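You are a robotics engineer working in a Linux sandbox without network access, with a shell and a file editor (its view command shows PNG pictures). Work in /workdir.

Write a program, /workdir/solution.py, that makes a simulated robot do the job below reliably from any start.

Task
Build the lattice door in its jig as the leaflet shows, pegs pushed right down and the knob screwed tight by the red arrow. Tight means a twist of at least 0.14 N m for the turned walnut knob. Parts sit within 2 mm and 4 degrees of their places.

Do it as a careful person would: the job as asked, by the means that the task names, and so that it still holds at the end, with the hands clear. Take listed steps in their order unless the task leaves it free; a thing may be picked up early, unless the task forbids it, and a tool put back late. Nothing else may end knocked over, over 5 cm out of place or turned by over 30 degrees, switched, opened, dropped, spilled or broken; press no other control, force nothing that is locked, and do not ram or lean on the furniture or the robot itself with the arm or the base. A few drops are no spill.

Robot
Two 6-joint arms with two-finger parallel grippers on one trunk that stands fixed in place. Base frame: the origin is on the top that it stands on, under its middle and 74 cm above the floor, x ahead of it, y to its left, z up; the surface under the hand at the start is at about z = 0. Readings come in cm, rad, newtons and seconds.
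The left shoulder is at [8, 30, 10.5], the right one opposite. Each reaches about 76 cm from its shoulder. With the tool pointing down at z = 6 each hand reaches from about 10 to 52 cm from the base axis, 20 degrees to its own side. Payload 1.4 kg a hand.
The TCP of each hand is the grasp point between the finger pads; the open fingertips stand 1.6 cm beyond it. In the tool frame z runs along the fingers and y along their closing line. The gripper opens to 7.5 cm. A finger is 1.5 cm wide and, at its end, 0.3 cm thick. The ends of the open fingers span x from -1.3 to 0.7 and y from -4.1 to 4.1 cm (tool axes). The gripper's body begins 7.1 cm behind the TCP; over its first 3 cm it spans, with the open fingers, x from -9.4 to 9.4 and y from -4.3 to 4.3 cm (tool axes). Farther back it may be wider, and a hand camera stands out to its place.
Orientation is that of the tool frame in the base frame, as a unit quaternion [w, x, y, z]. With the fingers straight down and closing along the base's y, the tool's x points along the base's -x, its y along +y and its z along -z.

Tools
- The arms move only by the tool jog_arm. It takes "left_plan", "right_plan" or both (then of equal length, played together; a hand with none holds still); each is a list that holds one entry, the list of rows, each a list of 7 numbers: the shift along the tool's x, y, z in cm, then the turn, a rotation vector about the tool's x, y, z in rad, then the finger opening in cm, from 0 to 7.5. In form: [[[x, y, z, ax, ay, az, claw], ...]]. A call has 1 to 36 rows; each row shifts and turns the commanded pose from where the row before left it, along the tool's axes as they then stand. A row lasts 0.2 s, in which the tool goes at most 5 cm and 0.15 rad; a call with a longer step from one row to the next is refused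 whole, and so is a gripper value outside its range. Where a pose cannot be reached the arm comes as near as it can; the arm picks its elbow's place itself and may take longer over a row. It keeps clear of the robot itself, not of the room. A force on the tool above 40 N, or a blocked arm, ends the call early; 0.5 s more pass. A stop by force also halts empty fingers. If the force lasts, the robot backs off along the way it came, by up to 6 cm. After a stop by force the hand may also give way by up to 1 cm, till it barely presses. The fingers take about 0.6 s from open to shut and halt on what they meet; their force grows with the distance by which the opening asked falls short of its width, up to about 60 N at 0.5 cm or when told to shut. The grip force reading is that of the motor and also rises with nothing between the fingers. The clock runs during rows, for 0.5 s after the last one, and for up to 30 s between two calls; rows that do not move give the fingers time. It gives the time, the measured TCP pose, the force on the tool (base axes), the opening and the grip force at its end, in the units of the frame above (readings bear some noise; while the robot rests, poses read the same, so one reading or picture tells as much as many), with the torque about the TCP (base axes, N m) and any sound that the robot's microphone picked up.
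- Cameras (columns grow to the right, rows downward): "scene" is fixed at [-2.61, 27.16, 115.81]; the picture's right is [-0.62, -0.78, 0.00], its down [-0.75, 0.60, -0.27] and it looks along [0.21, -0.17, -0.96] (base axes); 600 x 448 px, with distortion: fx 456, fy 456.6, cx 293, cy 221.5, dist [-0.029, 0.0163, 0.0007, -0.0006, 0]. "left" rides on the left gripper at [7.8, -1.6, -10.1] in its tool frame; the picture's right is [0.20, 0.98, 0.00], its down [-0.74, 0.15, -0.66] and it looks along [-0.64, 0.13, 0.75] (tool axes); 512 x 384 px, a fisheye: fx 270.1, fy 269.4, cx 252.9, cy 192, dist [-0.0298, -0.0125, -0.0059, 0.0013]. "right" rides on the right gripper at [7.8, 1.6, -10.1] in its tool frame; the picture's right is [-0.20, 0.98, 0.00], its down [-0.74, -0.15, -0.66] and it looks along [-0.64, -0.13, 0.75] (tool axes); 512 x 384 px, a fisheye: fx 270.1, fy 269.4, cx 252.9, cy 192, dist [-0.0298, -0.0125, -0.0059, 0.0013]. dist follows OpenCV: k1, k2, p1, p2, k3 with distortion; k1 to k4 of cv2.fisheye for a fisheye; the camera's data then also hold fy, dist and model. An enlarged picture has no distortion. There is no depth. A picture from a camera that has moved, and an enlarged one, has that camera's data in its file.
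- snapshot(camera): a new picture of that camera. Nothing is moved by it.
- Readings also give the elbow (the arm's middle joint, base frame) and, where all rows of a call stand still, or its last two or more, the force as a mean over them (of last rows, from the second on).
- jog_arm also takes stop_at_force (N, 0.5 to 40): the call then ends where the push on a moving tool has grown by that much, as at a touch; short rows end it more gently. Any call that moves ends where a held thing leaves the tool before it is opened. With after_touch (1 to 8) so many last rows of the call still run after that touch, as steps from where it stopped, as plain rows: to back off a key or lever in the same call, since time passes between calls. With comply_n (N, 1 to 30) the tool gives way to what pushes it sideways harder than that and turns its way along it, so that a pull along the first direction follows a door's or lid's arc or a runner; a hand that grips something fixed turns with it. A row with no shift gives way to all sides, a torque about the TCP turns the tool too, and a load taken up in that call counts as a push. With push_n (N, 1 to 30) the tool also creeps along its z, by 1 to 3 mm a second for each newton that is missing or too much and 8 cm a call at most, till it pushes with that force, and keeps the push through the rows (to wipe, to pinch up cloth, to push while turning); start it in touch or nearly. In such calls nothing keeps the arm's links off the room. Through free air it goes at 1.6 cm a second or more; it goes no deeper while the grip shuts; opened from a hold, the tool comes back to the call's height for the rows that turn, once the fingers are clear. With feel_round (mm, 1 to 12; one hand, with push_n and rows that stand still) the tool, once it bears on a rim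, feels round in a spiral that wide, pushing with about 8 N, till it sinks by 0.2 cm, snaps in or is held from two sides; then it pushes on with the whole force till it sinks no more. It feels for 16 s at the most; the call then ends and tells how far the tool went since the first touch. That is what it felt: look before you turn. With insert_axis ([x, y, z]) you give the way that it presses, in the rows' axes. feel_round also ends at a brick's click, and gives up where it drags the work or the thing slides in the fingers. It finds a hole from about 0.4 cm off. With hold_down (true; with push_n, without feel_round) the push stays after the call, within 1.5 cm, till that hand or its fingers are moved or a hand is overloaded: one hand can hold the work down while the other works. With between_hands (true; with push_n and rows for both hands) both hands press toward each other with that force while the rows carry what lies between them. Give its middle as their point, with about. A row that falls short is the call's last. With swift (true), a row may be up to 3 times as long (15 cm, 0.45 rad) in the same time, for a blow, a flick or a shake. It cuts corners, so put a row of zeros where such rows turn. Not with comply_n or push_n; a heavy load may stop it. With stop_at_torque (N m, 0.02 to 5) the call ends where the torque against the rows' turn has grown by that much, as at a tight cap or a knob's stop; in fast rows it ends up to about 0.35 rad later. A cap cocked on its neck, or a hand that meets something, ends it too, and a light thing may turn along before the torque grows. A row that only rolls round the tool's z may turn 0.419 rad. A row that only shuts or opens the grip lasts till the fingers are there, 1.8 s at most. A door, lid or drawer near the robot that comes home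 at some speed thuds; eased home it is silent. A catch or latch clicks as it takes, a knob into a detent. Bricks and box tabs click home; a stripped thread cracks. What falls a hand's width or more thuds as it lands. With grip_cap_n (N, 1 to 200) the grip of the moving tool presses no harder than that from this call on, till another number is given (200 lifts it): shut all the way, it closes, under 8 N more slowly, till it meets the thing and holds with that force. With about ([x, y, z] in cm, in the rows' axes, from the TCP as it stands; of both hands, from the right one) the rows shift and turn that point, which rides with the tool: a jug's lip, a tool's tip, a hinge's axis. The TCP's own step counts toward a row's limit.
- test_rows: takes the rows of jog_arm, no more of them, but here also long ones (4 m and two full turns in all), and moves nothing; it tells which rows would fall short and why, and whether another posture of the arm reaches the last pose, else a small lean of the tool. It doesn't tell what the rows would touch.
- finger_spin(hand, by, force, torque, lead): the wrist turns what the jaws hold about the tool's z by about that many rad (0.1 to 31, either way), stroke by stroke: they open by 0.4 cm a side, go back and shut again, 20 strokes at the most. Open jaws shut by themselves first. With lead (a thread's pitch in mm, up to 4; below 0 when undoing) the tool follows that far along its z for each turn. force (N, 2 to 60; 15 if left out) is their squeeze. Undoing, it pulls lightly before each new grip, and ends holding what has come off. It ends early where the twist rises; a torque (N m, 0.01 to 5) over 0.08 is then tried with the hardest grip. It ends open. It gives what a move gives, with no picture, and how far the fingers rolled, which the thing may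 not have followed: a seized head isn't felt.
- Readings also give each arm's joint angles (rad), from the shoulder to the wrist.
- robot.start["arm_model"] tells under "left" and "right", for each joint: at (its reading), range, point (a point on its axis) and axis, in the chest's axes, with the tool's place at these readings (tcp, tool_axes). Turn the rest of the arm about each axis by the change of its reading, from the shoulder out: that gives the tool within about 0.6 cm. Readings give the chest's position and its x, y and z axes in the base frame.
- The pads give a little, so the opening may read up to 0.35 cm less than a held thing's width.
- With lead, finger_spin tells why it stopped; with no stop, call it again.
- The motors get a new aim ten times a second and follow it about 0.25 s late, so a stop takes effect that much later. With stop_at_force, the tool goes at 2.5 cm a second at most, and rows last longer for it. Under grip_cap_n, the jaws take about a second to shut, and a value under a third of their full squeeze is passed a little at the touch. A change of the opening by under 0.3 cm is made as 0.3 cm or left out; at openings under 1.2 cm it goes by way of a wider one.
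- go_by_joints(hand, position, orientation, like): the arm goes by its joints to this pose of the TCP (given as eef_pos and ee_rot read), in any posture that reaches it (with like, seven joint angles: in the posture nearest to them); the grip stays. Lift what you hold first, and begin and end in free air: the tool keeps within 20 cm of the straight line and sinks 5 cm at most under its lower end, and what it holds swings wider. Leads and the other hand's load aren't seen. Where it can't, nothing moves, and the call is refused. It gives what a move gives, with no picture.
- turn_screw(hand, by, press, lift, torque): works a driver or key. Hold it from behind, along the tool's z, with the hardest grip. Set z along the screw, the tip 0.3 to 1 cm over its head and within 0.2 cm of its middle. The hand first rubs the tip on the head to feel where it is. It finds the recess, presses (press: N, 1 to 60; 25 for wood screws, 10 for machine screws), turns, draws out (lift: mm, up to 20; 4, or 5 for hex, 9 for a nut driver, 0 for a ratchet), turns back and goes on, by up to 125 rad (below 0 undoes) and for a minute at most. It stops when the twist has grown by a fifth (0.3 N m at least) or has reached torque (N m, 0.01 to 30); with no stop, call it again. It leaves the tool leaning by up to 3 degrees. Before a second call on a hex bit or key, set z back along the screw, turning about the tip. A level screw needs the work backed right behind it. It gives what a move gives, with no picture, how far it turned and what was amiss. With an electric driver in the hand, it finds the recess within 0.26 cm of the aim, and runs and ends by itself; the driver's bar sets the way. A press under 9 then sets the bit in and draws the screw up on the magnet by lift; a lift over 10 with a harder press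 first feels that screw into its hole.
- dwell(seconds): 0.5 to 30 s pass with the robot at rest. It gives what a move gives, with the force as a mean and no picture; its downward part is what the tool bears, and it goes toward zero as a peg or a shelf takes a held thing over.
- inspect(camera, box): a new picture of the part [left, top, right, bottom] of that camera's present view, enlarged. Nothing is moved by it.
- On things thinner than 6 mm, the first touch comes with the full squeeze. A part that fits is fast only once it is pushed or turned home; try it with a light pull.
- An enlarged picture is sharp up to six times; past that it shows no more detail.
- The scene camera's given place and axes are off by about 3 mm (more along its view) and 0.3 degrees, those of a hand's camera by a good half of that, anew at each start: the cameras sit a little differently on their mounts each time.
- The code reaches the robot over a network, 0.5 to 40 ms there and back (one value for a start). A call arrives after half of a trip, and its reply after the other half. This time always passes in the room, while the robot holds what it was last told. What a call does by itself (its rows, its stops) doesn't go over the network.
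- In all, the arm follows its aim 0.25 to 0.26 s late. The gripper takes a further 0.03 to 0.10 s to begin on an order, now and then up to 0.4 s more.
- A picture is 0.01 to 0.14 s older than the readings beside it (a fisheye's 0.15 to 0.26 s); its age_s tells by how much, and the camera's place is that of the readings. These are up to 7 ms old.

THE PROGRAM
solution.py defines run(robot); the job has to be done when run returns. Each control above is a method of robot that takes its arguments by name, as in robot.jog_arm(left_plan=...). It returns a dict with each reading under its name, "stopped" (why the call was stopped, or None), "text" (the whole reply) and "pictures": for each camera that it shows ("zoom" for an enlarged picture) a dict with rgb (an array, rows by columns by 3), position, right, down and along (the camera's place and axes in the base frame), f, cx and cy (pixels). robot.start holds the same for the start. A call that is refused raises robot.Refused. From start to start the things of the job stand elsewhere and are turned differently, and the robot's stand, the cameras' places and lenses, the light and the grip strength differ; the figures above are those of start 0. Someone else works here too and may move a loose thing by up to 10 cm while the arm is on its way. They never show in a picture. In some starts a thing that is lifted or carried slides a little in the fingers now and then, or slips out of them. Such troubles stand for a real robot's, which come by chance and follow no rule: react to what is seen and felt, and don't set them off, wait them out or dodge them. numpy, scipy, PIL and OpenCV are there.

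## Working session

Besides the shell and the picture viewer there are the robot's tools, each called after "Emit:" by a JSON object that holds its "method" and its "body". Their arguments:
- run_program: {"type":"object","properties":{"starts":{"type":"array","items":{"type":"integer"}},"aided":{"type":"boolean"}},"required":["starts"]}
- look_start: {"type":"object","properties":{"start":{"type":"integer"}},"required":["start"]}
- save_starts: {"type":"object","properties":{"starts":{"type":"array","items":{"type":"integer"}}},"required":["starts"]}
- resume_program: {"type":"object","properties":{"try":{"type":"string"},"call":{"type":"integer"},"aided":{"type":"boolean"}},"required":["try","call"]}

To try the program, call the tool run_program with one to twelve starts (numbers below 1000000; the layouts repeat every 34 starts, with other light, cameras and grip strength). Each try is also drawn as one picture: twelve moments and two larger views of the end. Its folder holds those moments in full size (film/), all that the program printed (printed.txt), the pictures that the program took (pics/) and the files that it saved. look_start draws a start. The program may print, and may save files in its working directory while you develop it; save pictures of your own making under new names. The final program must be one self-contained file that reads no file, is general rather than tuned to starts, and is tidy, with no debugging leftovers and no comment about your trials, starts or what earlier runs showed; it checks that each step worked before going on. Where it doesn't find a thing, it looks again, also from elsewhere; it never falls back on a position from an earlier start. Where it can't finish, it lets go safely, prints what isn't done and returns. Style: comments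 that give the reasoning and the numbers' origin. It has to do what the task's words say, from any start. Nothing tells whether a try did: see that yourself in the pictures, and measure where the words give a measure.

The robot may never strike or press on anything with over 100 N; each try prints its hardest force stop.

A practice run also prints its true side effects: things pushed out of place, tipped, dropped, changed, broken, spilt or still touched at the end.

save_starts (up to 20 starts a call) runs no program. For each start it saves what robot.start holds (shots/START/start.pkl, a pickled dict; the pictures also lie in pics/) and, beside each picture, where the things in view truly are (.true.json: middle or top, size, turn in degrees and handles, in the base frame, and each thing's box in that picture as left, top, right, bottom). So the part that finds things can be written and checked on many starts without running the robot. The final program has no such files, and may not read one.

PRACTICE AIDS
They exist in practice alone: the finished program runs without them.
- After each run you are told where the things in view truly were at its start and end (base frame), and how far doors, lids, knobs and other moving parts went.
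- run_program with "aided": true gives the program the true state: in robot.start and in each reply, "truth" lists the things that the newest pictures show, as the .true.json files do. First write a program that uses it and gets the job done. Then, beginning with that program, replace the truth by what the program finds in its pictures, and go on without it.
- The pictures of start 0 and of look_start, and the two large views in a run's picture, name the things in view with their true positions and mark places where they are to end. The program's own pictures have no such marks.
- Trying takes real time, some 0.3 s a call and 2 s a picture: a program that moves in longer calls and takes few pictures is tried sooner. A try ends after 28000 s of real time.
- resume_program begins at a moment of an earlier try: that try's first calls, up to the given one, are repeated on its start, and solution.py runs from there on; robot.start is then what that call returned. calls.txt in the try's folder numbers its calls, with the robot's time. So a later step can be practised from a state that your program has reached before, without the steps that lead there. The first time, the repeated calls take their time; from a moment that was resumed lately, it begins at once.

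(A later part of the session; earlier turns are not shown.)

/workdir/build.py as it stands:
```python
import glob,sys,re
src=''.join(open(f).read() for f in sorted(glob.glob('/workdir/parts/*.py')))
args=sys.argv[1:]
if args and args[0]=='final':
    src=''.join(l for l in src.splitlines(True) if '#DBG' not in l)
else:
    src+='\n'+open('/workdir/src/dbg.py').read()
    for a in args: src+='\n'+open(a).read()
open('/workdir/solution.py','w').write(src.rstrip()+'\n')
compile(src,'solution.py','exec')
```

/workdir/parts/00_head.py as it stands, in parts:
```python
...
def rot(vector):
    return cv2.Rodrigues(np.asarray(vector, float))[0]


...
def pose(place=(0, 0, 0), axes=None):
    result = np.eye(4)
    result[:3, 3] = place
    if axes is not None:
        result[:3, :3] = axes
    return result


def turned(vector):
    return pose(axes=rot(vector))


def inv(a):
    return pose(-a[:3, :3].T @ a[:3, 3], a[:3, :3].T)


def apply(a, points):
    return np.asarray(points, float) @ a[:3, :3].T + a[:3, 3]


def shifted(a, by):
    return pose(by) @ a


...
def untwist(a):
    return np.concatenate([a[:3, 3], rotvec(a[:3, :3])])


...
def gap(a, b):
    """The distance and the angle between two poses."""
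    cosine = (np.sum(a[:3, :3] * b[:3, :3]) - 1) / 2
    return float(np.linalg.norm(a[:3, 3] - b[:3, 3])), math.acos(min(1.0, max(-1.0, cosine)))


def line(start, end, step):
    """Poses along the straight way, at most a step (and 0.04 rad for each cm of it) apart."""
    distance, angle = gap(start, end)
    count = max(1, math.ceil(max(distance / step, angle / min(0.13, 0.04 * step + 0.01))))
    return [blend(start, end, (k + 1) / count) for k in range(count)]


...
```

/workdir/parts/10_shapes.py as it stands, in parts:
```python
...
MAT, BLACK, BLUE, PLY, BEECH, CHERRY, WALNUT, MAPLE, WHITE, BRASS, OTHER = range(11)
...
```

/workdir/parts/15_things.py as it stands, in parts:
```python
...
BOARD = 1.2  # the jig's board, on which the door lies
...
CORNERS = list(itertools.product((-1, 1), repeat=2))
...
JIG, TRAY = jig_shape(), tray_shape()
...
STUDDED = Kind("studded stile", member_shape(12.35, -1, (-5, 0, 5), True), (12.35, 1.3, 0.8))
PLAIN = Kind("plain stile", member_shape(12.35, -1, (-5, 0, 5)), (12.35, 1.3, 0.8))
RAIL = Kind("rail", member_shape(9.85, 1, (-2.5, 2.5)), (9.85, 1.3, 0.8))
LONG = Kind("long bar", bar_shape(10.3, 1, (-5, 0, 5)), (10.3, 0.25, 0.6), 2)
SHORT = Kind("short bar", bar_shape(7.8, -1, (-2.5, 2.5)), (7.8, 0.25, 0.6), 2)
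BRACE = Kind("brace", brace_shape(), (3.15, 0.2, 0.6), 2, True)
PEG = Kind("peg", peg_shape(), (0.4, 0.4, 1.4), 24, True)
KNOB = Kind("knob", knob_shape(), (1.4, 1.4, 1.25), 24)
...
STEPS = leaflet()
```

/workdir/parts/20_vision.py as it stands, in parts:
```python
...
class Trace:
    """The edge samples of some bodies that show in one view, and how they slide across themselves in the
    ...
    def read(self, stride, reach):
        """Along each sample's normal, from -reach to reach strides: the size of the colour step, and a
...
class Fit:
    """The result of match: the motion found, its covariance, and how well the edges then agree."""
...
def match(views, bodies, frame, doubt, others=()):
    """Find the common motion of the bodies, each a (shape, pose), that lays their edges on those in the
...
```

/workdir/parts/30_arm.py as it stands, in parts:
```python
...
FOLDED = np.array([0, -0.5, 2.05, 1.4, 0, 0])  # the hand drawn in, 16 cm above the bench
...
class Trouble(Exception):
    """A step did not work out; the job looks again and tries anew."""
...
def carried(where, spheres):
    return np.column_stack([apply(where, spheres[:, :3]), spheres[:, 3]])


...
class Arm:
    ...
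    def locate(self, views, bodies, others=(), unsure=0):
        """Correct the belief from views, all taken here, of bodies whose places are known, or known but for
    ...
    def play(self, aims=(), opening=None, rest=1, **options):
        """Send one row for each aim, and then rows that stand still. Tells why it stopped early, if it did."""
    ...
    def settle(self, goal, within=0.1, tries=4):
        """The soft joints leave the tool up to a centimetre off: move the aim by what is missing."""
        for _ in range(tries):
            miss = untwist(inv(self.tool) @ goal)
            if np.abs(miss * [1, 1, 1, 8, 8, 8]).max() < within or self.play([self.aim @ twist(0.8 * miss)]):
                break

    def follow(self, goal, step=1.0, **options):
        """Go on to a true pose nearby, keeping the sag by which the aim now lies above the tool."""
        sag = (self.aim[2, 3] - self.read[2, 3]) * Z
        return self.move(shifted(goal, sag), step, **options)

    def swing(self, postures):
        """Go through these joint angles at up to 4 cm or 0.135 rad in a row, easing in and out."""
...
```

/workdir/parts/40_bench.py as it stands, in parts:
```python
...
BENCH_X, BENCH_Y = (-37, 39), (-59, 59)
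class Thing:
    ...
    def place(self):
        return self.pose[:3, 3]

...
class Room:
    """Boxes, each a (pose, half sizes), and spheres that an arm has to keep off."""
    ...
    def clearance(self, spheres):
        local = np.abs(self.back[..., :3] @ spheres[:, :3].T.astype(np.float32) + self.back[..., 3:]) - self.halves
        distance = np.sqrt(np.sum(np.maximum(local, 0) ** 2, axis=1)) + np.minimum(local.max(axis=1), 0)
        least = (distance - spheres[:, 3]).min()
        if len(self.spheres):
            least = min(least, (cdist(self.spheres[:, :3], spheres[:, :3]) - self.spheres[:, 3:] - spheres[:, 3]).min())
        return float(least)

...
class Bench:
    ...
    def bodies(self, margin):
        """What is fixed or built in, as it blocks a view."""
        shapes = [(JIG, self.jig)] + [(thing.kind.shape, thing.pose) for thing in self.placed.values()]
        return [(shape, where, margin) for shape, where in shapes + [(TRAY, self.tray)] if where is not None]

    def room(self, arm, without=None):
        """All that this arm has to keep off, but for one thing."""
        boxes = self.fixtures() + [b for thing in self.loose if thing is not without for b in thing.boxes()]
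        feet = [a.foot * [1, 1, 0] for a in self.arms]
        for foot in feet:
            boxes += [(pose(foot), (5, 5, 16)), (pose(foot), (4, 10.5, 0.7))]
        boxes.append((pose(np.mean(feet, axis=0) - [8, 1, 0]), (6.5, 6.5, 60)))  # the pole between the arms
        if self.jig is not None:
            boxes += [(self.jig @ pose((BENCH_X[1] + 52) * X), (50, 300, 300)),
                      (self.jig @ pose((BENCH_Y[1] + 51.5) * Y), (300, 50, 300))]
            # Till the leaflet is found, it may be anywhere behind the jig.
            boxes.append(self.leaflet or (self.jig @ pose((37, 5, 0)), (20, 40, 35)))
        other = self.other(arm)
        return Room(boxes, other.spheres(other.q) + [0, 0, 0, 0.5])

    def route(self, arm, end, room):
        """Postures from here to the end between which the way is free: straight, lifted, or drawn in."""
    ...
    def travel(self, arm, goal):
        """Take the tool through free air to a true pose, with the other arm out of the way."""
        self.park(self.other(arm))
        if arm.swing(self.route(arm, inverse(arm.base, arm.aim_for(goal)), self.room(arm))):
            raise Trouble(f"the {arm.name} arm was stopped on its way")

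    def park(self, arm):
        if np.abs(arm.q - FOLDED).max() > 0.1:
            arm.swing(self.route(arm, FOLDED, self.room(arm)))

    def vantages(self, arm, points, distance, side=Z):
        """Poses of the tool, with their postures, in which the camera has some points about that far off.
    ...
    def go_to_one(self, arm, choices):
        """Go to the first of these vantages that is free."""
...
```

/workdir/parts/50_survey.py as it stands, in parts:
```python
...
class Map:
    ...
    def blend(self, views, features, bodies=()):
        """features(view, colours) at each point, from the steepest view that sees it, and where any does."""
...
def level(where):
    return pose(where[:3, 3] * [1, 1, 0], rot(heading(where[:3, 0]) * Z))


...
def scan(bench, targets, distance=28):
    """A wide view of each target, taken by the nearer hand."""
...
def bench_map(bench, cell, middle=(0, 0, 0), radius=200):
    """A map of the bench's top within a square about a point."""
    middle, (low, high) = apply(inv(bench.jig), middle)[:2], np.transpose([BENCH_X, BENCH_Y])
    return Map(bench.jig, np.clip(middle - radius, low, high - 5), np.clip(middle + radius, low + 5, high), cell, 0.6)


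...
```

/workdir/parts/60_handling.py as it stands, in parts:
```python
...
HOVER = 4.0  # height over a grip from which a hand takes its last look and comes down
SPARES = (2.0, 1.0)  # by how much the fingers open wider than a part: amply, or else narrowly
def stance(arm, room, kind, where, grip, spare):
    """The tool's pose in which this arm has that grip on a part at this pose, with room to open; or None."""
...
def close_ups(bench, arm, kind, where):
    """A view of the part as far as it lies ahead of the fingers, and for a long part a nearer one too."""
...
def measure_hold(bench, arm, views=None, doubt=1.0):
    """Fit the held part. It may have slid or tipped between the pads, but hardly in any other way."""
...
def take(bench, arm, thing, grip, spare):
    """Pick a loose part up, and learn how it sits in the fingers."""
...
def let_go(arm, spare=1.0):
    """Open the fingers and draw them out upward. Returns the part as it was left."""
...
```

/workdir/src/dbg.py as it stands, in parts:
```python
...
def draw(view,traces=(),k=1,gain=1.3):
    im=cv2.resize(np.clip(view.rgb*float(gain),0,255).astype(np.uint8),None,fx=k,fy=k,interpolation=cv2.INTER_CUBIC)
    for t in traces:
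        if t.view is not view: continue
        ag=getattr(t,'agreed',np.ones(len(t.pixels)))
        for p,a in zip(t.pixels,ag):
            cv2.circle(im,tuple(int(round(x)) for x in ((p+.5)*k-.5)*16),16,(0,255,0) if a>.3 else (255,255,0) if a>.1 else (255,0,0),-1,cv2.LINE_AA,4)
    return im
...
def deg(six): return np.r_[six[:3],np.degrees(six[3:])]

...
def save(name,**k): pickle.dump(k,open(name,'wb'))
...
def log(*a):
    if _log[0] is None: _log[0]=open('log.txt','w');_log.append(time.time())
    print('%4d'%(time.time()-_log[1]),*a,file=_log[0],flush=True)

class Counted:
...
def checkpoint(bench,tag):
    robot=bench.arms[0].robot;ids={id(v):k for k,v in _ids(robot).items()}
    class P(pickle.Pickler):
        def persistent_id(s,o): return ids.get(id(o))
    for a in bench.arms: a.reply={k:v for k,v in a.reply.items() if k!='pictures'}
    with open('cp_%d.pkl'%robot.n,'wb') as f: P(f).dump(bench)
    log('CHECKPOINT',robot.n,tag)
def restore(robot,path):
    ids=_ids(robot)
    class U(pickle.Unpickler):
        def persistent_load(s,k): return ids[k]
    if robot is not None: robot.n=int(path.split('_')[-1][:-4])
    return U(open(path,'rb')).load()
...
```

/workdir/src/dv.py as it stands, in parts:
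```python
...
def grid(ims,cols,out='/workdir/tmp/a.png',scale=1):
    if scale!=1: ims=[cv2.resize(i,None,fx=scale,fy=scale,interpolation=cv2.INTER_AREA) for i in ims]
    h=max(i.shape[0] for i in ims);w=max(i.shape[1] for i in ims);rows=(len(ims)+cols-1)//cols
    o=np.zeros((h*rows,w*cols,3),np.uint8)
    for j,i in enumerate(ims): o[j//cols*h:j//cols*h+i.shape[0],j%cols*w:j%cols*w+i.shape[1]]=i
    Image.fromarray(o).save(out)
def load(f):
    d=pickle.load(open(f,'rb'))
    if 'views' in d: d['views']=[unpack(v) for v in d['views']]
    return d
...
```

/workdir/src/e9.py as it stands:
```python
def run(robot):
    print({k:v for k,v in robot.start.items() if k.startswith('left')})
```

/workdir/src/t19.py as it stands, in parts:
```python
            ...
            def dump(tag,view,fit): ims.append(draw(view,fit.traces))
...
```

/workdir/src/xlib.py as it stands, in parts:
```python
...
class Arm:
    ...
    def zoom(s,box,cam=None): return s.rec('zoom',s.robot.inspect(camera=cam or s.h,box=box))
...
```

```bash
cd /workdir && python3 src/t19.py no runs/019_start0 runs/019_start1 runs/019_start2; cat runs/019_start7/log.txt; ls runs/019_start7 runs/019_start7/pics; tail -3 runs/019_start0/log.txt | cut -c1-900
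```

```text
0 [1, 0, 2, 2, 3, 4, 4, 1] rms [0.118 0.164 0.005] 
     MISS plain stile[36.3, 42.4, 0.8]
     short bar[33.5, -8.5, 1.5] tilt0 as short bar-z e[ 0.  -0.2 -0. ]
     short bar[33.5, -14.5, 1.5] tilt0 as short bar-z e[-0.  -0.2 -0. ]
     +knob+z[ 24.5 -25.8   2.1]
     +peg+z[ 40.  -20.6   2.3]
1 [1, 1, 2, 2, 3, 4, 4, 0] rms [0.147 0.197 0.161] 
     long bar[58.0, -19.5, 0.6] tilt0 as long bar+z e[-0.1 -0.1 -0.6]
     short bar[33.5, -16.5, 1.5] tilt0 as short bar-z e[ 0.2  0.  -0. ]
     +peg+z[ 51.7 -27.3   1.4]
2 [1, 1, 2, 2, 3, 4, 3, 1] rms [0.125 0.233 0.006] 
     rail[29.8, 69.8, 0.8] tilt0 as rail+z e[-0.3  0.5  0. ]
     long bar[33.5, -0.5, 1.5] tilt0 as long bar-z e[ 0.1 -0.1 -0. ]
     short bar[33.5, -3.5, 1.5] tilt0 as short bar-z e[ 0.1 -0.1 -0. ]
     +knob+z[ 11.5 -16.8   1.2]
   0 spot 0.45 0.05 [35.98  10.145  0.675  3.145  6.394 30.018]
   4 spot 0.45 0.07 [36.547 10.953 -0.023 -1.516  3.98  69.405]
runs/019_start7:
calls.txt
d0001_spot.jpg
d0002_spot.jpg
film
film.png
log.txt
pics
printed.txt
solution.py

runs/019_start7/pics:
000_left.json
000_left.png
000_right.json
000_right.png
000_scene.json
000_scene.png
003_zoom.json
003_zoom.png
006_zoom.json
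006_zoom.png
008_zoom.json
008_zoom.png
012_zoom.json
012_zoom.png
015_zoom.json
015_zoom.png
019_zoom.json
019_zoom.png
023_zoom.json
023_zoom.png
027_zoom.json
027_zoom.png
 197 id [38.14  42.505  0.6  ] []
 197 [1, 0, 2, 2, 3, 4, 4, 1] kno+z(25,-26,2.1) peg+z(26,-22,2.3) sho-z(32,-15,1.5) sho-z(33,-8,1.5) lon+z(33,-5,1.5) bra+y(45,-17,0.2) peg+z(40,-21,2.3) peg+z(38,-27,2.3) bra+z(44,-34,0.6) peg+z(26,-37,1.4) bra+z(19,-33,0.6) sho+z(13,-26,0.6) bra+z(59,-18,0.6) lon+z(50,3,0.6) stu+z(30,37,0.8) rai+z(28,52,0.8) rai+z(29,63,0.8)
 198 CHECKPOINT 158 surveyed
```

```bash
cd /workdir && cat mont.py; python3 - <<'E'
from PIL import Image
import glob
fs=sorted(glob.glob('runs/019_start7/pics/*zoom.png'))+['runs/019_start7/pics/000_scene.png']
o=Image.new('RGB',(384*3,384*3))
for i,f in enumerate(fs): o.paste(Image.open(f).resize((384,384)),(i%3*384,i//3*384))
o.save('tmp/a.png')
E
grep -n "^ *[0-9]* id" runs/019_start0/log.txt | cut -c1-420
```

```text
import sys
from PIL import Image, ImageDraw
def mont(files,out,cols=3,scale=1.0):
    ims=[Image.open(f).convert('RGB') for f in files]
    if scale!=1: ims=[i.resize((int(i.width*scale),int(i.height*scale)),Image.LANCZOS) for i in ims]
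    w=max(i.width for i in ims);h=max(i.height for i in ims)
    rows=(len(ims)+cols-1)//cols
    im=Image.new('RGB',(w*cols,h*rows))
    d=ImageDraw.Draw(im)
    for j,i in enumerate(ims):
        im.paste(i,((j%cols)*w,(j//cols)*h)); d.text(((j%cols)*w+3,(j//cols)*h+3),files[j].split('/')[-1],fill=(255,255,0))
    im.save(out)
if __name__=='__main__':
    mont(sys.argv[4:],sys.argv[1],int(sys.argv[2]),float(sys.argv[3]))
19:  73 id [ 23.52 -25.06   1.5 ] [('knob', '+z', 805, (421, 484, 0.4, np.float64(0.3))), ('knob', '+z', 733, (396, 441, 0.4, np.float64(0.3))), ('knob', '+z', 727, (394, 427, 0.4, np.float64(0.3))), ('knob', '+z', 720, (397, 417, 0.4, np.float64(0.3))), ('knob', '+z', 677, (373, 390, 0.4, np.float64(0.3)))]
20:  79 id [ 26.54  -21.536   1.5  ] [('peg', '+z', 296, (138, 173, 0.2, np.float64(0.1))), ('peg', '+z', 296, (137, 172, 0.2, np.float64(0.1))), ('peg', '+z', 289, (170, 137, 0.3, np.float64(0.2))), ('peg', '+z', 286, (164, 137, 0.3, np.float64(0.1))), ('peg', '+z', 235, (114, 138, 0.3, np.float64(0.2)))]
21:  84 id [ 32.369 -14.34    1.5  ] [('short', '-z', 695, (525, 307, 0.4, np.float64(0.4))), ('short', '+z', 667, (404, 336, 0.3, np.float64(0.3))), ('short', '+z', 661, (341, 401, 0.3, np.float64(0.4))), ('short', '-z', 592, (359, 297, 0.3, np.float64(0.3))), ('short', '+y', 244, (156, 103, 0.2, np.float64(0.3)))]
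22:  89 id [32.579 -8.259  1.5  ] [('short', '-z', 669, (479, 273, 0.3, np.float64(0.3))), ('short', '+z', 625, (373, 287, 0.1, np.float64(0.4))), ('short', '+z', 592, (266, 370, 0.3, np.float64(0.3))), ('short', '-z', 497, (332, 253, 0.3, np.float64(0.5))), ('short', '-y', 51, (41, 22, 0.4, np.float64(0.6)))]
23:  93 id [33.28  -5.297  1.497] [('long ', '+z', 883, (570, 413, 0.3, np.float64(0.3))), ('long ', '+z', 882, (570, 413, 0.3, np.float64(0.3))), ('long ', '+z', 839, (359, 555, 0.3, np.float64(0.2))), ('long ', '-z', 813, (528, 377, 0.3, np.float64(0.3))), ('long ', '-z', 812, (528, 379, 0.3, np.float64(0.3)))]
24:  97 id [43.667 -8.822  1.05 ] []
25: 102 id [ 45.33  -17.258   0.6  ] [('brace', '+y', 737, (538, 294, 0.1, np.float64(0.5))), ('brace', '+y', 721, (282, 534, 0.2, np.float64(0.5))), ('brace', '+z', 205, (140, 104, 0.4, np.float64(0.4)))]
26: 107 id [ 40.057 -20.604   1.5  ] [('peg', '+z', 290, (111, 189, 0.2, np.float64(0.2))), ('peg', '+z', 276, (181, 108, 0.2, np.float64(0.2))), ('peg', '+z', 263, (167, 106, 0.2, np.float64(0.2)))]
27: 112 id [ 37.943 -26.734   2.52 ] [('peg', '+z', 141, (81, 64, 0.2, np.float64(0.2))), ('peg', '+z', 140, (64, 80, 0.1, np.float64(0.2))), ('peg', '+z', 134, (77, 62, 0.1, np.float64(0.3)))]
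28: 117 id [ 43.807 -33.739   0.6  ] [('brace', '+z', 784, (397, 495, 0.2, np.float64(0.5))), ('brace', '+z', 764, (503, 400, 0.3, np.float64(0.6)))]
29: 122 id [ 25.885 -37.696   0.6  ] [('peg', '+z', 228, (149, 92, 0.2, np.float64(0.2))), ('peg', '+z', 226, (179, 65, 0.3, np.float64(0.3))), ('peg', '+z', 217, (114, 121, 0.3, np.float64(0.2))), ('peg', '+z', 102, (37, 83, 0.5, np.float64(0.1)))]
30: 127 id [ 19.057 -33.71    0.6  ] [('brace', '+z', 901, (387, 563, 0.3, np.float64(0.2))), ('brace', '+z', 899, (562, 388, 0.3, np.float64(0.2))), ('brace', '+y', 40, (15, 31, 0.4, np.float64(0.3)))]
31: 133 id [ 13.112 -29.828   0.6  ] [('short', '+z', 2035, (1081, 996, 0.1, np.float64(0.1))), ('long ', '-z', 2016, (1069, 988, 0.1, np.float64(0.1))), ('short', '+z', 2014, (998, 1069, 0.2, np.float64(0.1))), ('long ', '-z', 1982, (970, 1066, 0.2, np.float64(0.1))), ('short', '-z', 1642, (933, 952, 0.4, np.float64(0.3)))]
32: 138 id [ 21.525 -12.158   1.5  ] []
33: 142 id [ 58.316 -18.111   0.6  ] [('brace', '+z', 606, (361, 332, 0.3, np.float64(0.4))), ('brace', '+z', 602, (331, 363, 0.3, np.float64(0.4))), ('brace', '+y', 250, (88, 212, 0.4, np.float64(0.4)))]
34: 149 id [49.471  3.444  0.6  ] [('long ', '+z', 1730, (742, 1110, 0.3, np.float64(0.1))), ('long ', '+z', 1722, (1111, 731, 0.3, np.float64(0.1))), ('long ', '-z', 1582, (988, 694, 0.3, np.float64(0.1))), ('long ', '-z', 1581, (698, 988, 0.3, np.float64(0.1))), ('long ', '+y', 533, (27, 622, 0.5, np.float64(0.2)))]
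35: 154 id [22.181 21.24   1.8  ] []
36: 161 id [30.011 37.18   0.6  ] [('studd', '+z', 2476, (1390, 1166, 0.2, np.float64(0.1))), ('studd', '+z', 2470, (1158, 1395, 0.2, np.float64(0.1))), ('plain', '+z', 2449, (1380, 1150, 0.2, np.float64(0.1))), ('plain', '+z', 2441, (1141, 1379, 0.2, np.float64(0.1))), ('studd', '+z', 2286, (1272, 1083, 0.2, np.float64(0.1)))]
37: 166 id [25.459 42.946  0.6  ] []
38: 178 id [27.967 51.667  0.6  ] [('rail', '+z', 2129, (1110, 1160, 0.3, np.float64(0.0))), ('rail', '+z', 2127, (1111, 1156, 0.3, np.float64(0.0))), ('rail', '+z', 2112, (1152, 1101, 0.3, np.float64(0.0))), ('rail', '+z', 2110, (1099, 1150, 0.3, np.float64(0.0))), ('rail', '+z', 1945, (1002, 1082, 0.3, np.float64(0.1)))]
39: 191 id [28.543 63.504  0.6  ] [('rail', '+z', 2097, (1030, 1206, 0.3, np.float64(0.1))), ('rail', '+z', 2076, (1205, 1008, 0.3, np.float64(0.2))), ('rail', '+z', 2065, (999, 1202, 0.3, np.float64(0.1))), ('rail', '+z', 2015, (1293, 988, 0.4, np.float64(0.1))), ('rail', '+z', 2005, (1293, 970, 0.4, np.float64(0.1)))]
40: 197 id [38.14  42.505  0.6  ] []
```

View /workdir/tmp/a.png

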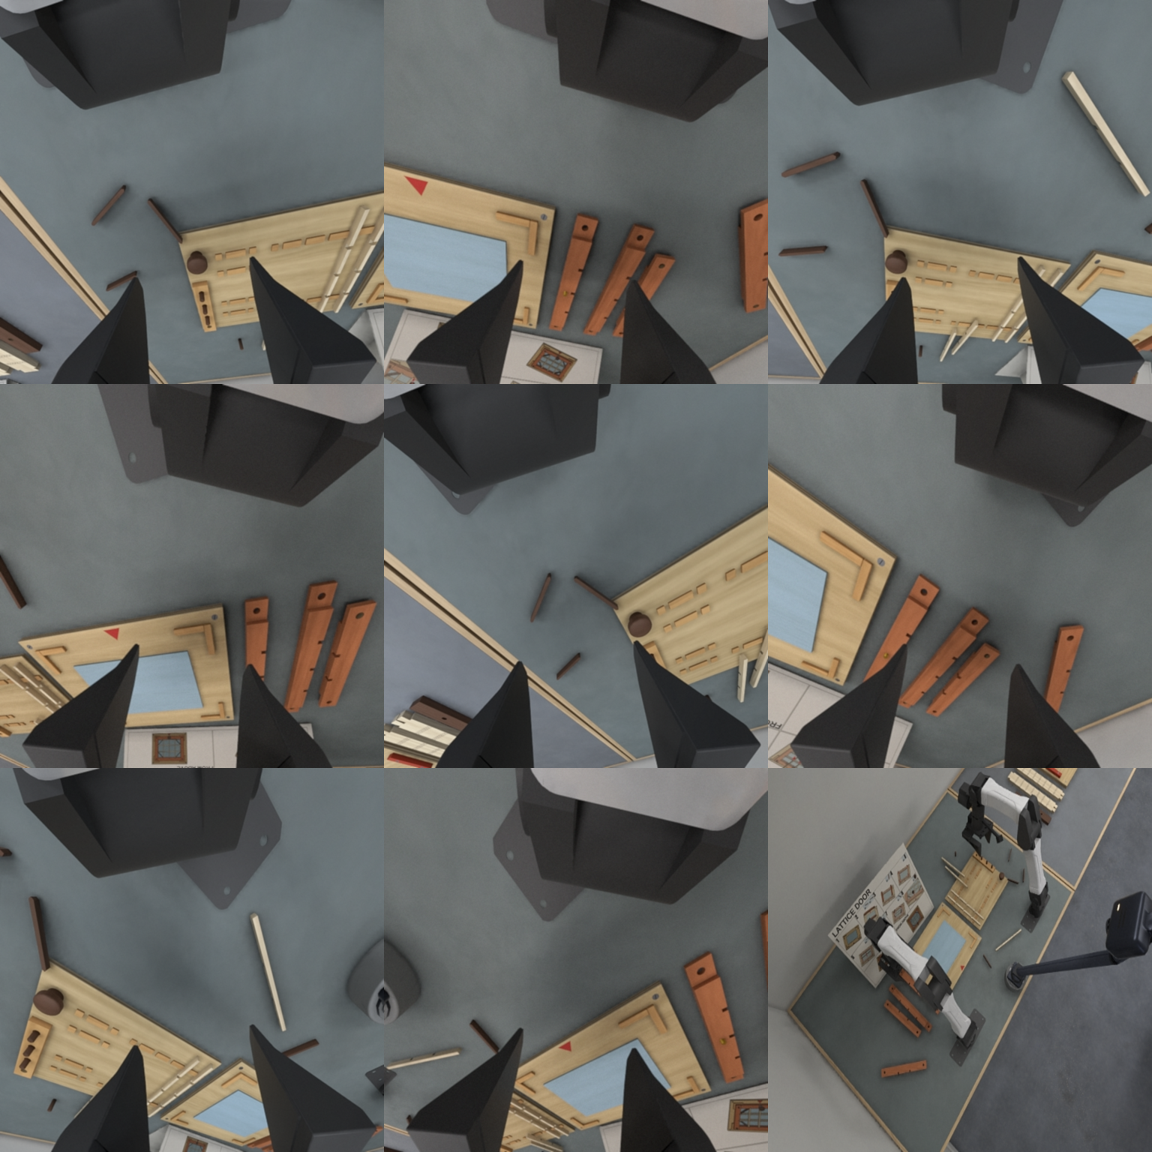

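```bash
cd /workdir && cat > src/t21.py <<'E'
exec(open('/workdir/src/dv.py').read())
d=load(sys.argv[1]+'/scan.pkl');ims=[]
for v in d['views']:
    if v.seed and v.seed[0]==MAPLE: ims.append(draw(v,gain=1.1))
grid(ims[:int(sys.argv[2])],2)
E
python3 src/t21.py runs/019_start0 6
```

```text
(no output)
```

View /workdir/tmp/a.png

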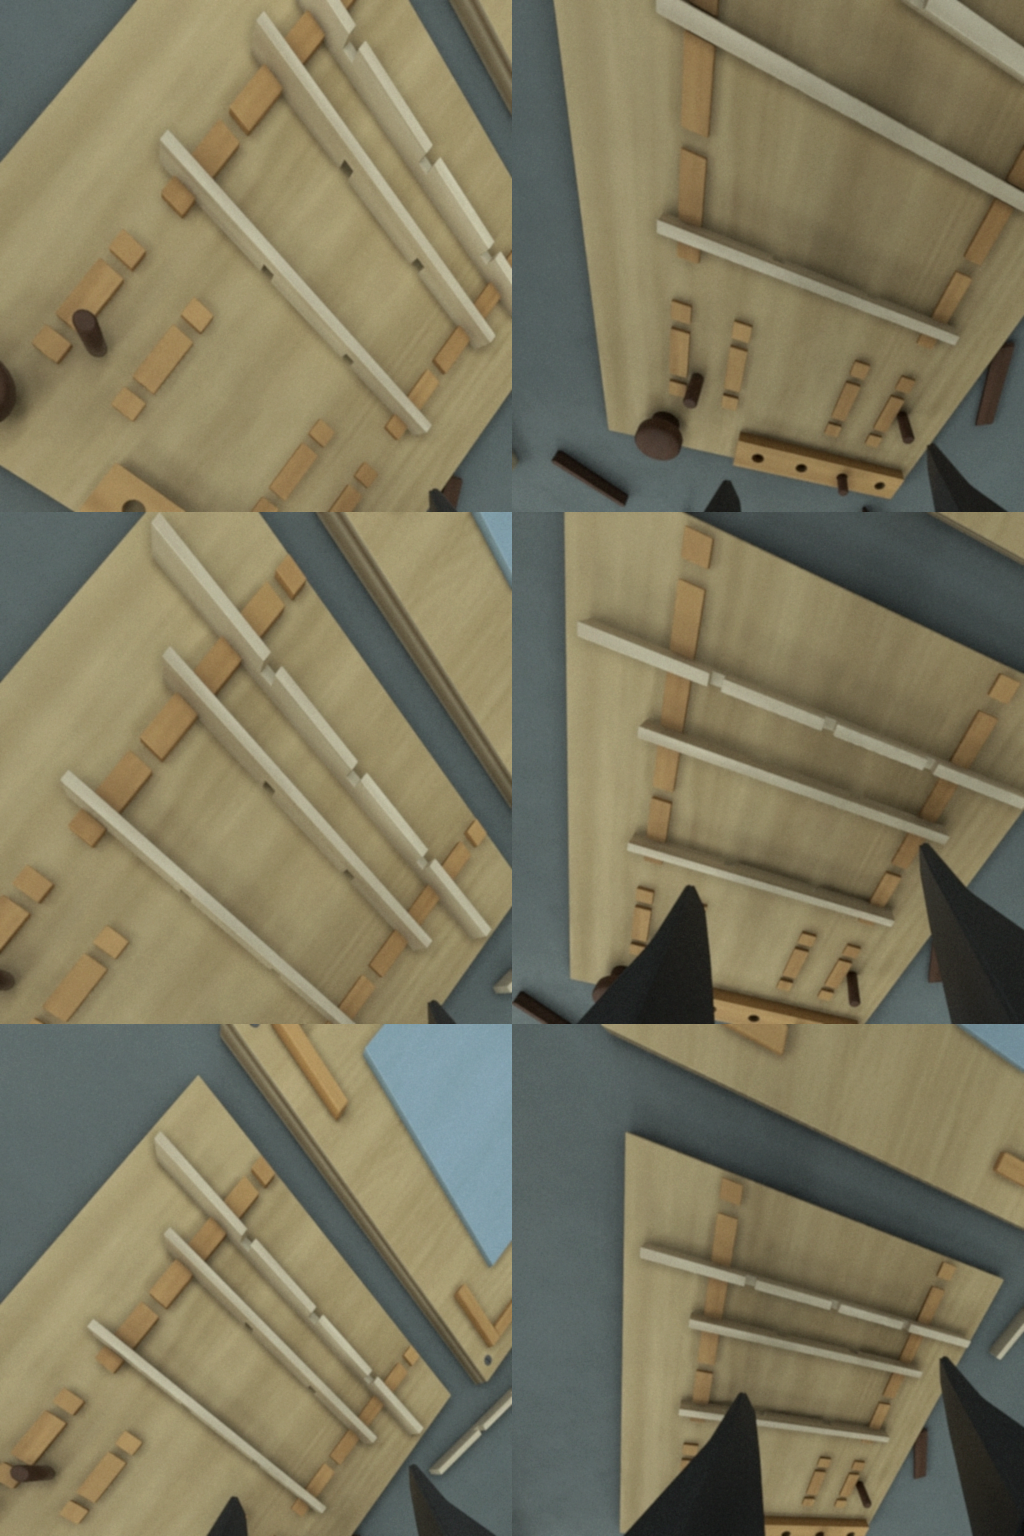

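```bash
cd /workdir && python3 - <<'E'
import re
p='parts/40_bench.py';s=open(p).read()
s=s.replace('''    def room(self, arm, without=None):
        """All that this arm has to keep off, but for one thing."""''','''    def room(self, arm, without=None, parked=False):
        """All that this arm has to keep off, but for one thing; the other arm as it stands, or once parked."""''')
s=s.replace("return Room(boxes, other.spheres(other.q) + [0, 0, 0, 0.5])","return Room(boxes, other.spheres(self.home(other) if parked else other.q) + [0, 0, 0, 0.5])")
s=s.replace('''    def park(self, arm):
        if np.abs(arm.q - FOLDED).max() > 0.1:
            arm.swing(self.route(arm, FOLDED, self.room(arm)))
''','''    def home(self, arm):
        """Folded, and turned outward if the jig lies on this arm's side, where there is room for that."""
        outward = self.jig is not None and arm.side * self.jig[1, 3] > 0
        return FOLDED + outward * arm.side * 0.8 * np.eye(6)[0]

    def park(self, arm):
        if np.abs(arm.q - self.home(arm)).max() > 0.1:
            arm.swing(self.route(arm, self.home(arm), self.room(arm)))
''')
open(p,'w').write(s)
E
cat > parts/70_plan.py <<'E'
# ------------------------------------------------------------------------------------------------ planning

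# One carry: an arm takes the part with a grip, opening by a spare, and leaves it at a target (None: its slot).
Carry = collections.namedtuple("Carry", "cost arm grip spare target")


def slot_pose(bench, slot):
    """Where a part has to go so as to meet the earlier parts as they lie: a least-squares shift and turn."""
    rows, values = list(np.diag([0.05, 0.05, 0.5])), [0, 0, 0]
    for guide, x, y, axes in slot.guides:
        point = np.array([x, y, BOARD + 1.2])
        moved = apply(inv(bench.jig) @ bench.placed[guide].pose @ inv(guide.pose), point) - point
        lever = np.cross(Z, point - slot.pose[:3, 3])
        for k in map("xy".index, axes):
            rows.append([k == 0, k == 1, lever[k]])
            values.append(moved[k])
    x, y, turn = np.linalg.lstsq(np.array(rows, float), values, rcond=None)[0]
    return bench.jig @ pose(slot.pose[:3, 3] + (x, y, 0), rot(turn * Z) @ slot.pose[:3, :3])


def ways_to_take(bench, thing):
    """All the grips that either arm can have on a loose part, the best first."""
    found = []
    for arm in bench.arms:
        room = bench.room(arm, thing, parked=True)
        for grip in thing.kind.grips:
            spare = next((s for s in SPARES if stance(arm, room, thing.kind, thing.pose, grip, s) is not None), None)
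            if spare:
                found.append(Carry(grip.cost + (spare != SPARES[0]), arm, grip, spare, None))
    return sorted(found, key=lambda carry: carry.cost)


def ways_to_fit(bench, slot):
    """All the grips with which either arm can put a part in its slot, the best first."""
    found, where = [], slot_pose(bench, slot)
    for arm in bench.arms:
        room = bench.room(arm, parked=True)
        found += [Carry(grip.cost, arm, grip, SPARES[-1], None) for grip in slot.kind.grips
                  if stance(arm, room, slot.kind, where, grip, SPARES[-1]) is not None]
    return sorted(found, key=lambda carry: carry.cost)


def free_places(bench, thing, arms):
    """Upright poses on the bare mat with 2.5 cm free all round, those nearest to both arms first."""
    kind, room = thing.kind, bench.room(arms[0], thing, parked=True)
    room.halves[0] = 0  # the mat itself is no obstacle
    spots = bench_map(bench, 3).points * [1, 1, 0]
    away = np.max([np.abs(np.linalg.norm(spots - arm.foot * [1, 1, 0], axis=1) - 33) for arm in arms], axis=0)
    for spot in spots[np.argsort(away + 0.02 * np.linalg.norm(spots - thing.place, axis=1))[:np.sum(away < 17)]]:
        for yaw in np.arange(1 if kind.round else 16 // min(len(kind.twins), 2)) * math.pi / 8:
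            where = pose(spot + kind.half[2] * Z, rot(yaw * Z))
            spheres = carried(where, kind.spheres) + [0, 0, 0, 2.5]
            on_bench = np.all(np.abs(apply(inv(bench.jig), spheres[:, :3])[:, :2]) < np.array([27, BENCH_Y[1] - 6]))
            if on_bench and room.clearance(spheres) > 0:
                yield where


def by_way_of_mat(bench, thing, takes, fits):
    """A carry to a free place from which the part can be taken with one of the best grips for its slot."""
    kind, rooms = thing.kind, {arm: bench.room(arm, thing, parked=True) for arm in bench.arms}
    options = []
    for first, second in itertools.product(bench.arms, repeat=2):
        firsts, seconds = [c for c in takes if c.arm is first], [c for c in fits if c.arm is second][:3]
        firsts = [c for c in firsts if (kind.twins @ c.grip.tool)[:, 2, 2].min() < -0.58][:5]
        for where in itertools.islice(free_places(bench, thing, (first, second)), 150 if firsts and seconds else 0):
            one, other = (next((c for c in carries if stance(c.arm, rooms[c.arm], kind, where, c.grip, SPARES[0]) is not None),
                               None) for carries in (firsts, seconds))
            if one and other:
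                options.append(one._replace(cost=1.5 + 0.3 * one.cost + other.cost, target=where))
                break
    return options


def plan(bench, thing, slot):
    """The next carry that brings a part on its way to its slot, or None."""
    takes, fits = ways_to_take(bench, thing), ways_to_fit(bench, slot)
    fitting = {(carry.arm, id(carry.grip)) for carry in fits}
    options = [carry for carry in takes if (carry.arm, id(carry.grip)) in fitting][:1]
    if fits and (not options or options[0].cost > fits[0].cost + 1.5):
        options += by_way_of_mat(bench, thing, takes, fits)
    return min(options, key=lambda carry: carry.cost, default=None)


E
cat > parts/80_fitting.py <<'E'
# ------------------------------------------------------------------------------------------------- fitting

# How far over its place each kind of part first has to fit between others.
ENTRY = {STUDDED: 0.54, PLAIN: 0.54, RAIL: 0.8, PEG: 1.6, LONG: 1.2, SHORT: 1.2, BRACE: 1.2, KNOB: 0.8}


def door(bench):
    return [(JIG, bench.jig)] + [(thing.kind.shape, thing.pose) for thing in bench.placed.values()]


def carry_over(bench, arm, grip, where):
    """Carry the held part to above this pose, which it then has in place of any twin."""
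    kind = arm.load
    tool = stance(arm, bench.room(arm, parked=True), kind, where, grip, SPARES[-1])
    arm.hold = min(arm.hold @ kind.twins, key=lambda hold: gap(tool @ hold, where)[1])
    bench.travel(arm, shifted(where, HOVER * Z) @ inv(arm.hold))


def set_down(bench, arm, grip, where):
    carry_over(bench, arm, grip, where)
    arm.follow(shifted(where, 0.3 * Z) @ inv(arm.hold))
    arm.settle(shifted(where, 0.3 * Z) @ inv(arm.hold), 0.2)
    arm.follow(shifted(where, -0.25 * Z) @ inv(arm.hold), 0.3)
    log("  set down", deg(untwist(inv(where) @ arm.tool @ arm.hold)))  #DBG
    thing = let_go(arm, SPARES[0])
    thing.pose = pose((*thing.place[:2], where[2, 3]), level(thing.pose)[:3, :3])
    bench.loose.append(thing)
    return thing


def refit(bench, views, slots, doubt=0.05):
    """Fit parts of the door anew, within its plane."""
    for slot in slots:
        thing = bench.placed[slot]
        others = [(JIG, bench.jig, -0.03)] + [(t.kind.shape, t.pose, -0.01) for t in bench.placed.values() if t is not thing]
        fit = match(views, [(thing.kind.shape, thing.pose)], thing.pose,
                    [doubt, doubt, 1e-3, 1e-4, 1e-4, 1e-4 if thing.kind.round else doubt / thing.kind.half[0]], others)
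        if fit.score > 0.12:
            thing.pose = fit.motion @ thing.pose
        log("  refit %s %.2f %d" % (thing.kind.name, fit.score, fit.support), 10 * deg(untwist(inv(bench.jig @ slot.pose) @ thing.pose))[[0, 1, 5]] * [1, 1, 0.1], fit.covariance is not None and 10 * np.sqrt(np.diag(fit.covariance))[:2])  #DBG


def review(bench, arm):
    """Look down on the door and learn how its parts lie. Returns the views."""
    corners = apply(bench.jig, [(a * 11, b * 13.5, BOARD) for a, b in CORNERS])
    if not any(bench.go_to_one(arm, bench.vantages(arm, corners, distance)) for distance in (25, 30, 35)):
        raise Trouble("there is no view of the door")
    views = [bench.view(arm, np.vstack([corner, blend(pose(corner), bench.jig, 1.08)[:3, 3] + BOARD * Z,
                                        (corner + corners) / 2])) for corner in corners]
    fit = arm.locate(views, [(JIG, bench.jig)], bench.bodies(0.1)[1:])
    log("  review", fit and "%.2f %d" % (fit.score, fit.support))  #DBG
    refit(bench, views, bench.placed)
    for view in views: dump("review", view, Fit(0, traces=[Trace(view, door(bench), np.eye(4), ())]))  #DBG
    return views


def align(bench, arm):
    """Over the door, learn where the hand truly is and how the part sits in it."""
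    kind = arm.load
    views = close_ups(bench, arm, kind, arm.tool @ arm.hold)
    held, before = [(kind.shape, arm.tool @ arm.hold, 0.1)], arm.tool
    fit = arm.locate(views + [bench.view(arm)], door(bench), held)
    log("  align", fit and "%.2f %d" % (fit.score, fit.support), (arm.tool - before)[:3, 3], fit and deg(np.sqrt(np.diag(fit.covariance))))  #DBG
    dump("align", views[0], fit)  #DBG
    return fit is not None and measure_hold(bench, arm, views, 0.5)


def offset(arm, where):
    """The held part's twist from this pose."""
    return untwist(inv(where) @ arm.tool @ arm.hold)


def insert(bench, arm, slot, grip):
    kind, where = slot.kind, slot_pose(bench, slot)
    carry_over(bench, arm, grip, where)
    align(bench, arm)
    above = shifted(where, (ENTRY[kind] + 0.35) * Z)
    arm.follow(above @ inv(arm.hold), 0.6)
    arm.settle(above @ inv(arm.hold))
    align(bench, arm)
    arm.settle(above @ inv(arm.hold), 0.04)
    log("  above", deg(offset(arm, where)))  #DBG
    centre = arm.aim
    for attempt in range(12):
        height = offset(arm, where)[2]
        centre = shifted(centre, (min(-0.7 + height, ENTRY[kind] - 0.7) - (centre[2, 3] - (arm.read[2, 3] - height))) * Z + sag_of(arm) * Z)
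        aims = line(arm.aim, centre, 0.2)
        size = 0.06 * attempt
        phases = np.arange(1, 25) * 2 * math.pi / 24
        aims += [shifted(centre, size * (where[:3, 1] * math.sin(3 * a) + where[:3, 0] * math.sin(2 * a))) for a in phases[:24 * (attempt > 0)]]
        arm.play(aims)
        log("  try", attempt, deg(offset(arm, where)), arm.reply[arm.name + "_wrist_force"])  #DBG
        if offset(arm, where)[2] < 0.15:
            break
    for view in close_ups(bench, arm, kind, arm.tool @ arm.hold): dump("in", view)  #DBG
    thing = let_go(arm)
    thing.pose = where
    bench.placed[slot] = thing
    review(bench, arm)


def sag_of(arm):
    return 0.3


E
cat > src/e10.py <<'E'
def fix(bench):
    for t in bench.loose:
        if t.kind in (LONG,SHORT) and t.pose[2,2]<-.9: t.pose=t.pose@turned(math.pi*X)
def do(bench,slot):
    while slot not in bench.placed:
        t0=time.time()
        opts=[(plan(bench,t,slot),t) for t in bench.loose if t.kind is slot.kind]
        carry,thing=min((o for o in opts if o[0]),key=lambda o:o[0].cost)
        log(slot.kind.name,carry.arm.name,'cost %.1f'%carry.cost,thing.place,None if carry.target is None else carry.target[:3,3],'%.1fs'%(time.time()-t0))
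        take(bench,carry.arm,thing,carry.grip,carry.spare)
        if carry.target is None:
            checkpoint(bench,'held '+slot.kind.name)
            insert(bench,carry.arm,slot,carry.grip)
        else: set_down(bench,carry.arm,carry.grip,carry.target)
    checkpoint(bench,slot.kind.name)
def run(robot):
    robot=Counted(robot)
    bench=restore(robot,CP);fix(bench)
    for step in STEPS[:UPTO]:
        for slot in step:
            if slot not in bench.placed: do(bench,slot)
E
ls runs/019_start1/cp*; echo "CP='/workdir/runs/019_start1/cp_162.pkl';UPTO=3" > src/e9.py; python3 build.py src/e10.py src/e9.py
```

```text
runs/019_start1/cp_162.pkl
```

Emit:
{"method": "resume_program", "body": {"try": "019_start1", "call": 162}}

```text
start 1: the program ran to its end; ended at 549 s after 151 calls; force stops 0; side effects: none; picture: runs/020_start1/film.png
truly, at the start (base frame, cm): studded cherry stile middle [33.9, 31.1, 1.2], turned -1.0 degrees; cherry door rail middle [35.8, 44.0, 0.8], turned 176.0 degrees; plain cherry stile middle [34.1, 36.9, 0.8], turned -7.0 degrees; cherry door rail middle [22.6, 57.8, 0.8], turned 65.0 degrees; long lattice bar middle [58.0, -19.5, 0.6], turned -112.0 degrees; long lattice bar middle [14.1, -3.2, 0.6], turned -62.0 degrees; short lattice bar middle [30.2, -39.7, 1.1], turned -82.0 degrees; short lattice bar middle [33.5, -16.5, 1.5], turned 0.0 degrees; short lattice bar middle [44.2, -15.2, 1.5], turned 84.0 degrees; pointed walnut brace middle [29.3, -13.6, 1.5], turned -180.0 degrees; walnut peg middle [33.1, -26.9, 2.3], turned -8.0 degrees; pointed walnut brace middle [28.3, -27.3, 1.5], turned 0.0 degrees; walnut peg middle [35.8, -31.5, 2.3], turned -90.0 degrees; pointed walnut brace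 middle [35.0, -21.3, 1.5], turned 178.0 degrees; walnut peg middle [50.9, -36.1, 1.4], turned -74.0 degrees; pointed walnut brace middle [18.8, -41.4, 0.6], turned 144.0 degrees
truly, at the end (base frame, cm): studded cherry stile middle [25.4, 12.1, 2.4], turned -90.0 degrees; cherry door rail middle [34.0, 23.1, 2.0], turned 180.0 degrees; plain cherry stile middle [42.6, 12.1, 2.0], turned 90.0 degrees; cherry door rail middle [33.9, 0.9, 2.0], turned 0.0 degrees; long lattice bar middle [58.0, -19.5, 0.6], turned -112.0 degrees; long lattice bar middle [14.1, -3.2, 0.6], turned -62.0 degrees; short lattice bar middle [30.2, -39.7, 1.1], turned -82.0 degrees; short lattice bar middle [33.5, -16.5, 1.5], turned 0.0 degrees; short lattice bar middle [44.2, -15.2, 1.5], turned 84.0 degrees; pointed walnut brace middle [29.3, -13.6, 1.5], turned -180.0 degrees; walnut peg middle [33.1, -26.9, 2.3], turned -8.0 degrees; pointed walnut brace middle [28.3, -27.3, 1.5], turned 0.0 degrees; walnut peg middle [35.8, -31.5, 2.3], turned -90.0 degrees; pointed walnut brace middle [35.0, -21.3, 1.5], turned 178.0 degrees; walnut peg middle [50.9, -36.1, 1.4], turned -74.0 degrees; pointed walnut brace middle [18.8, -41.4, 0.6], turned 144.0 degrees
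```

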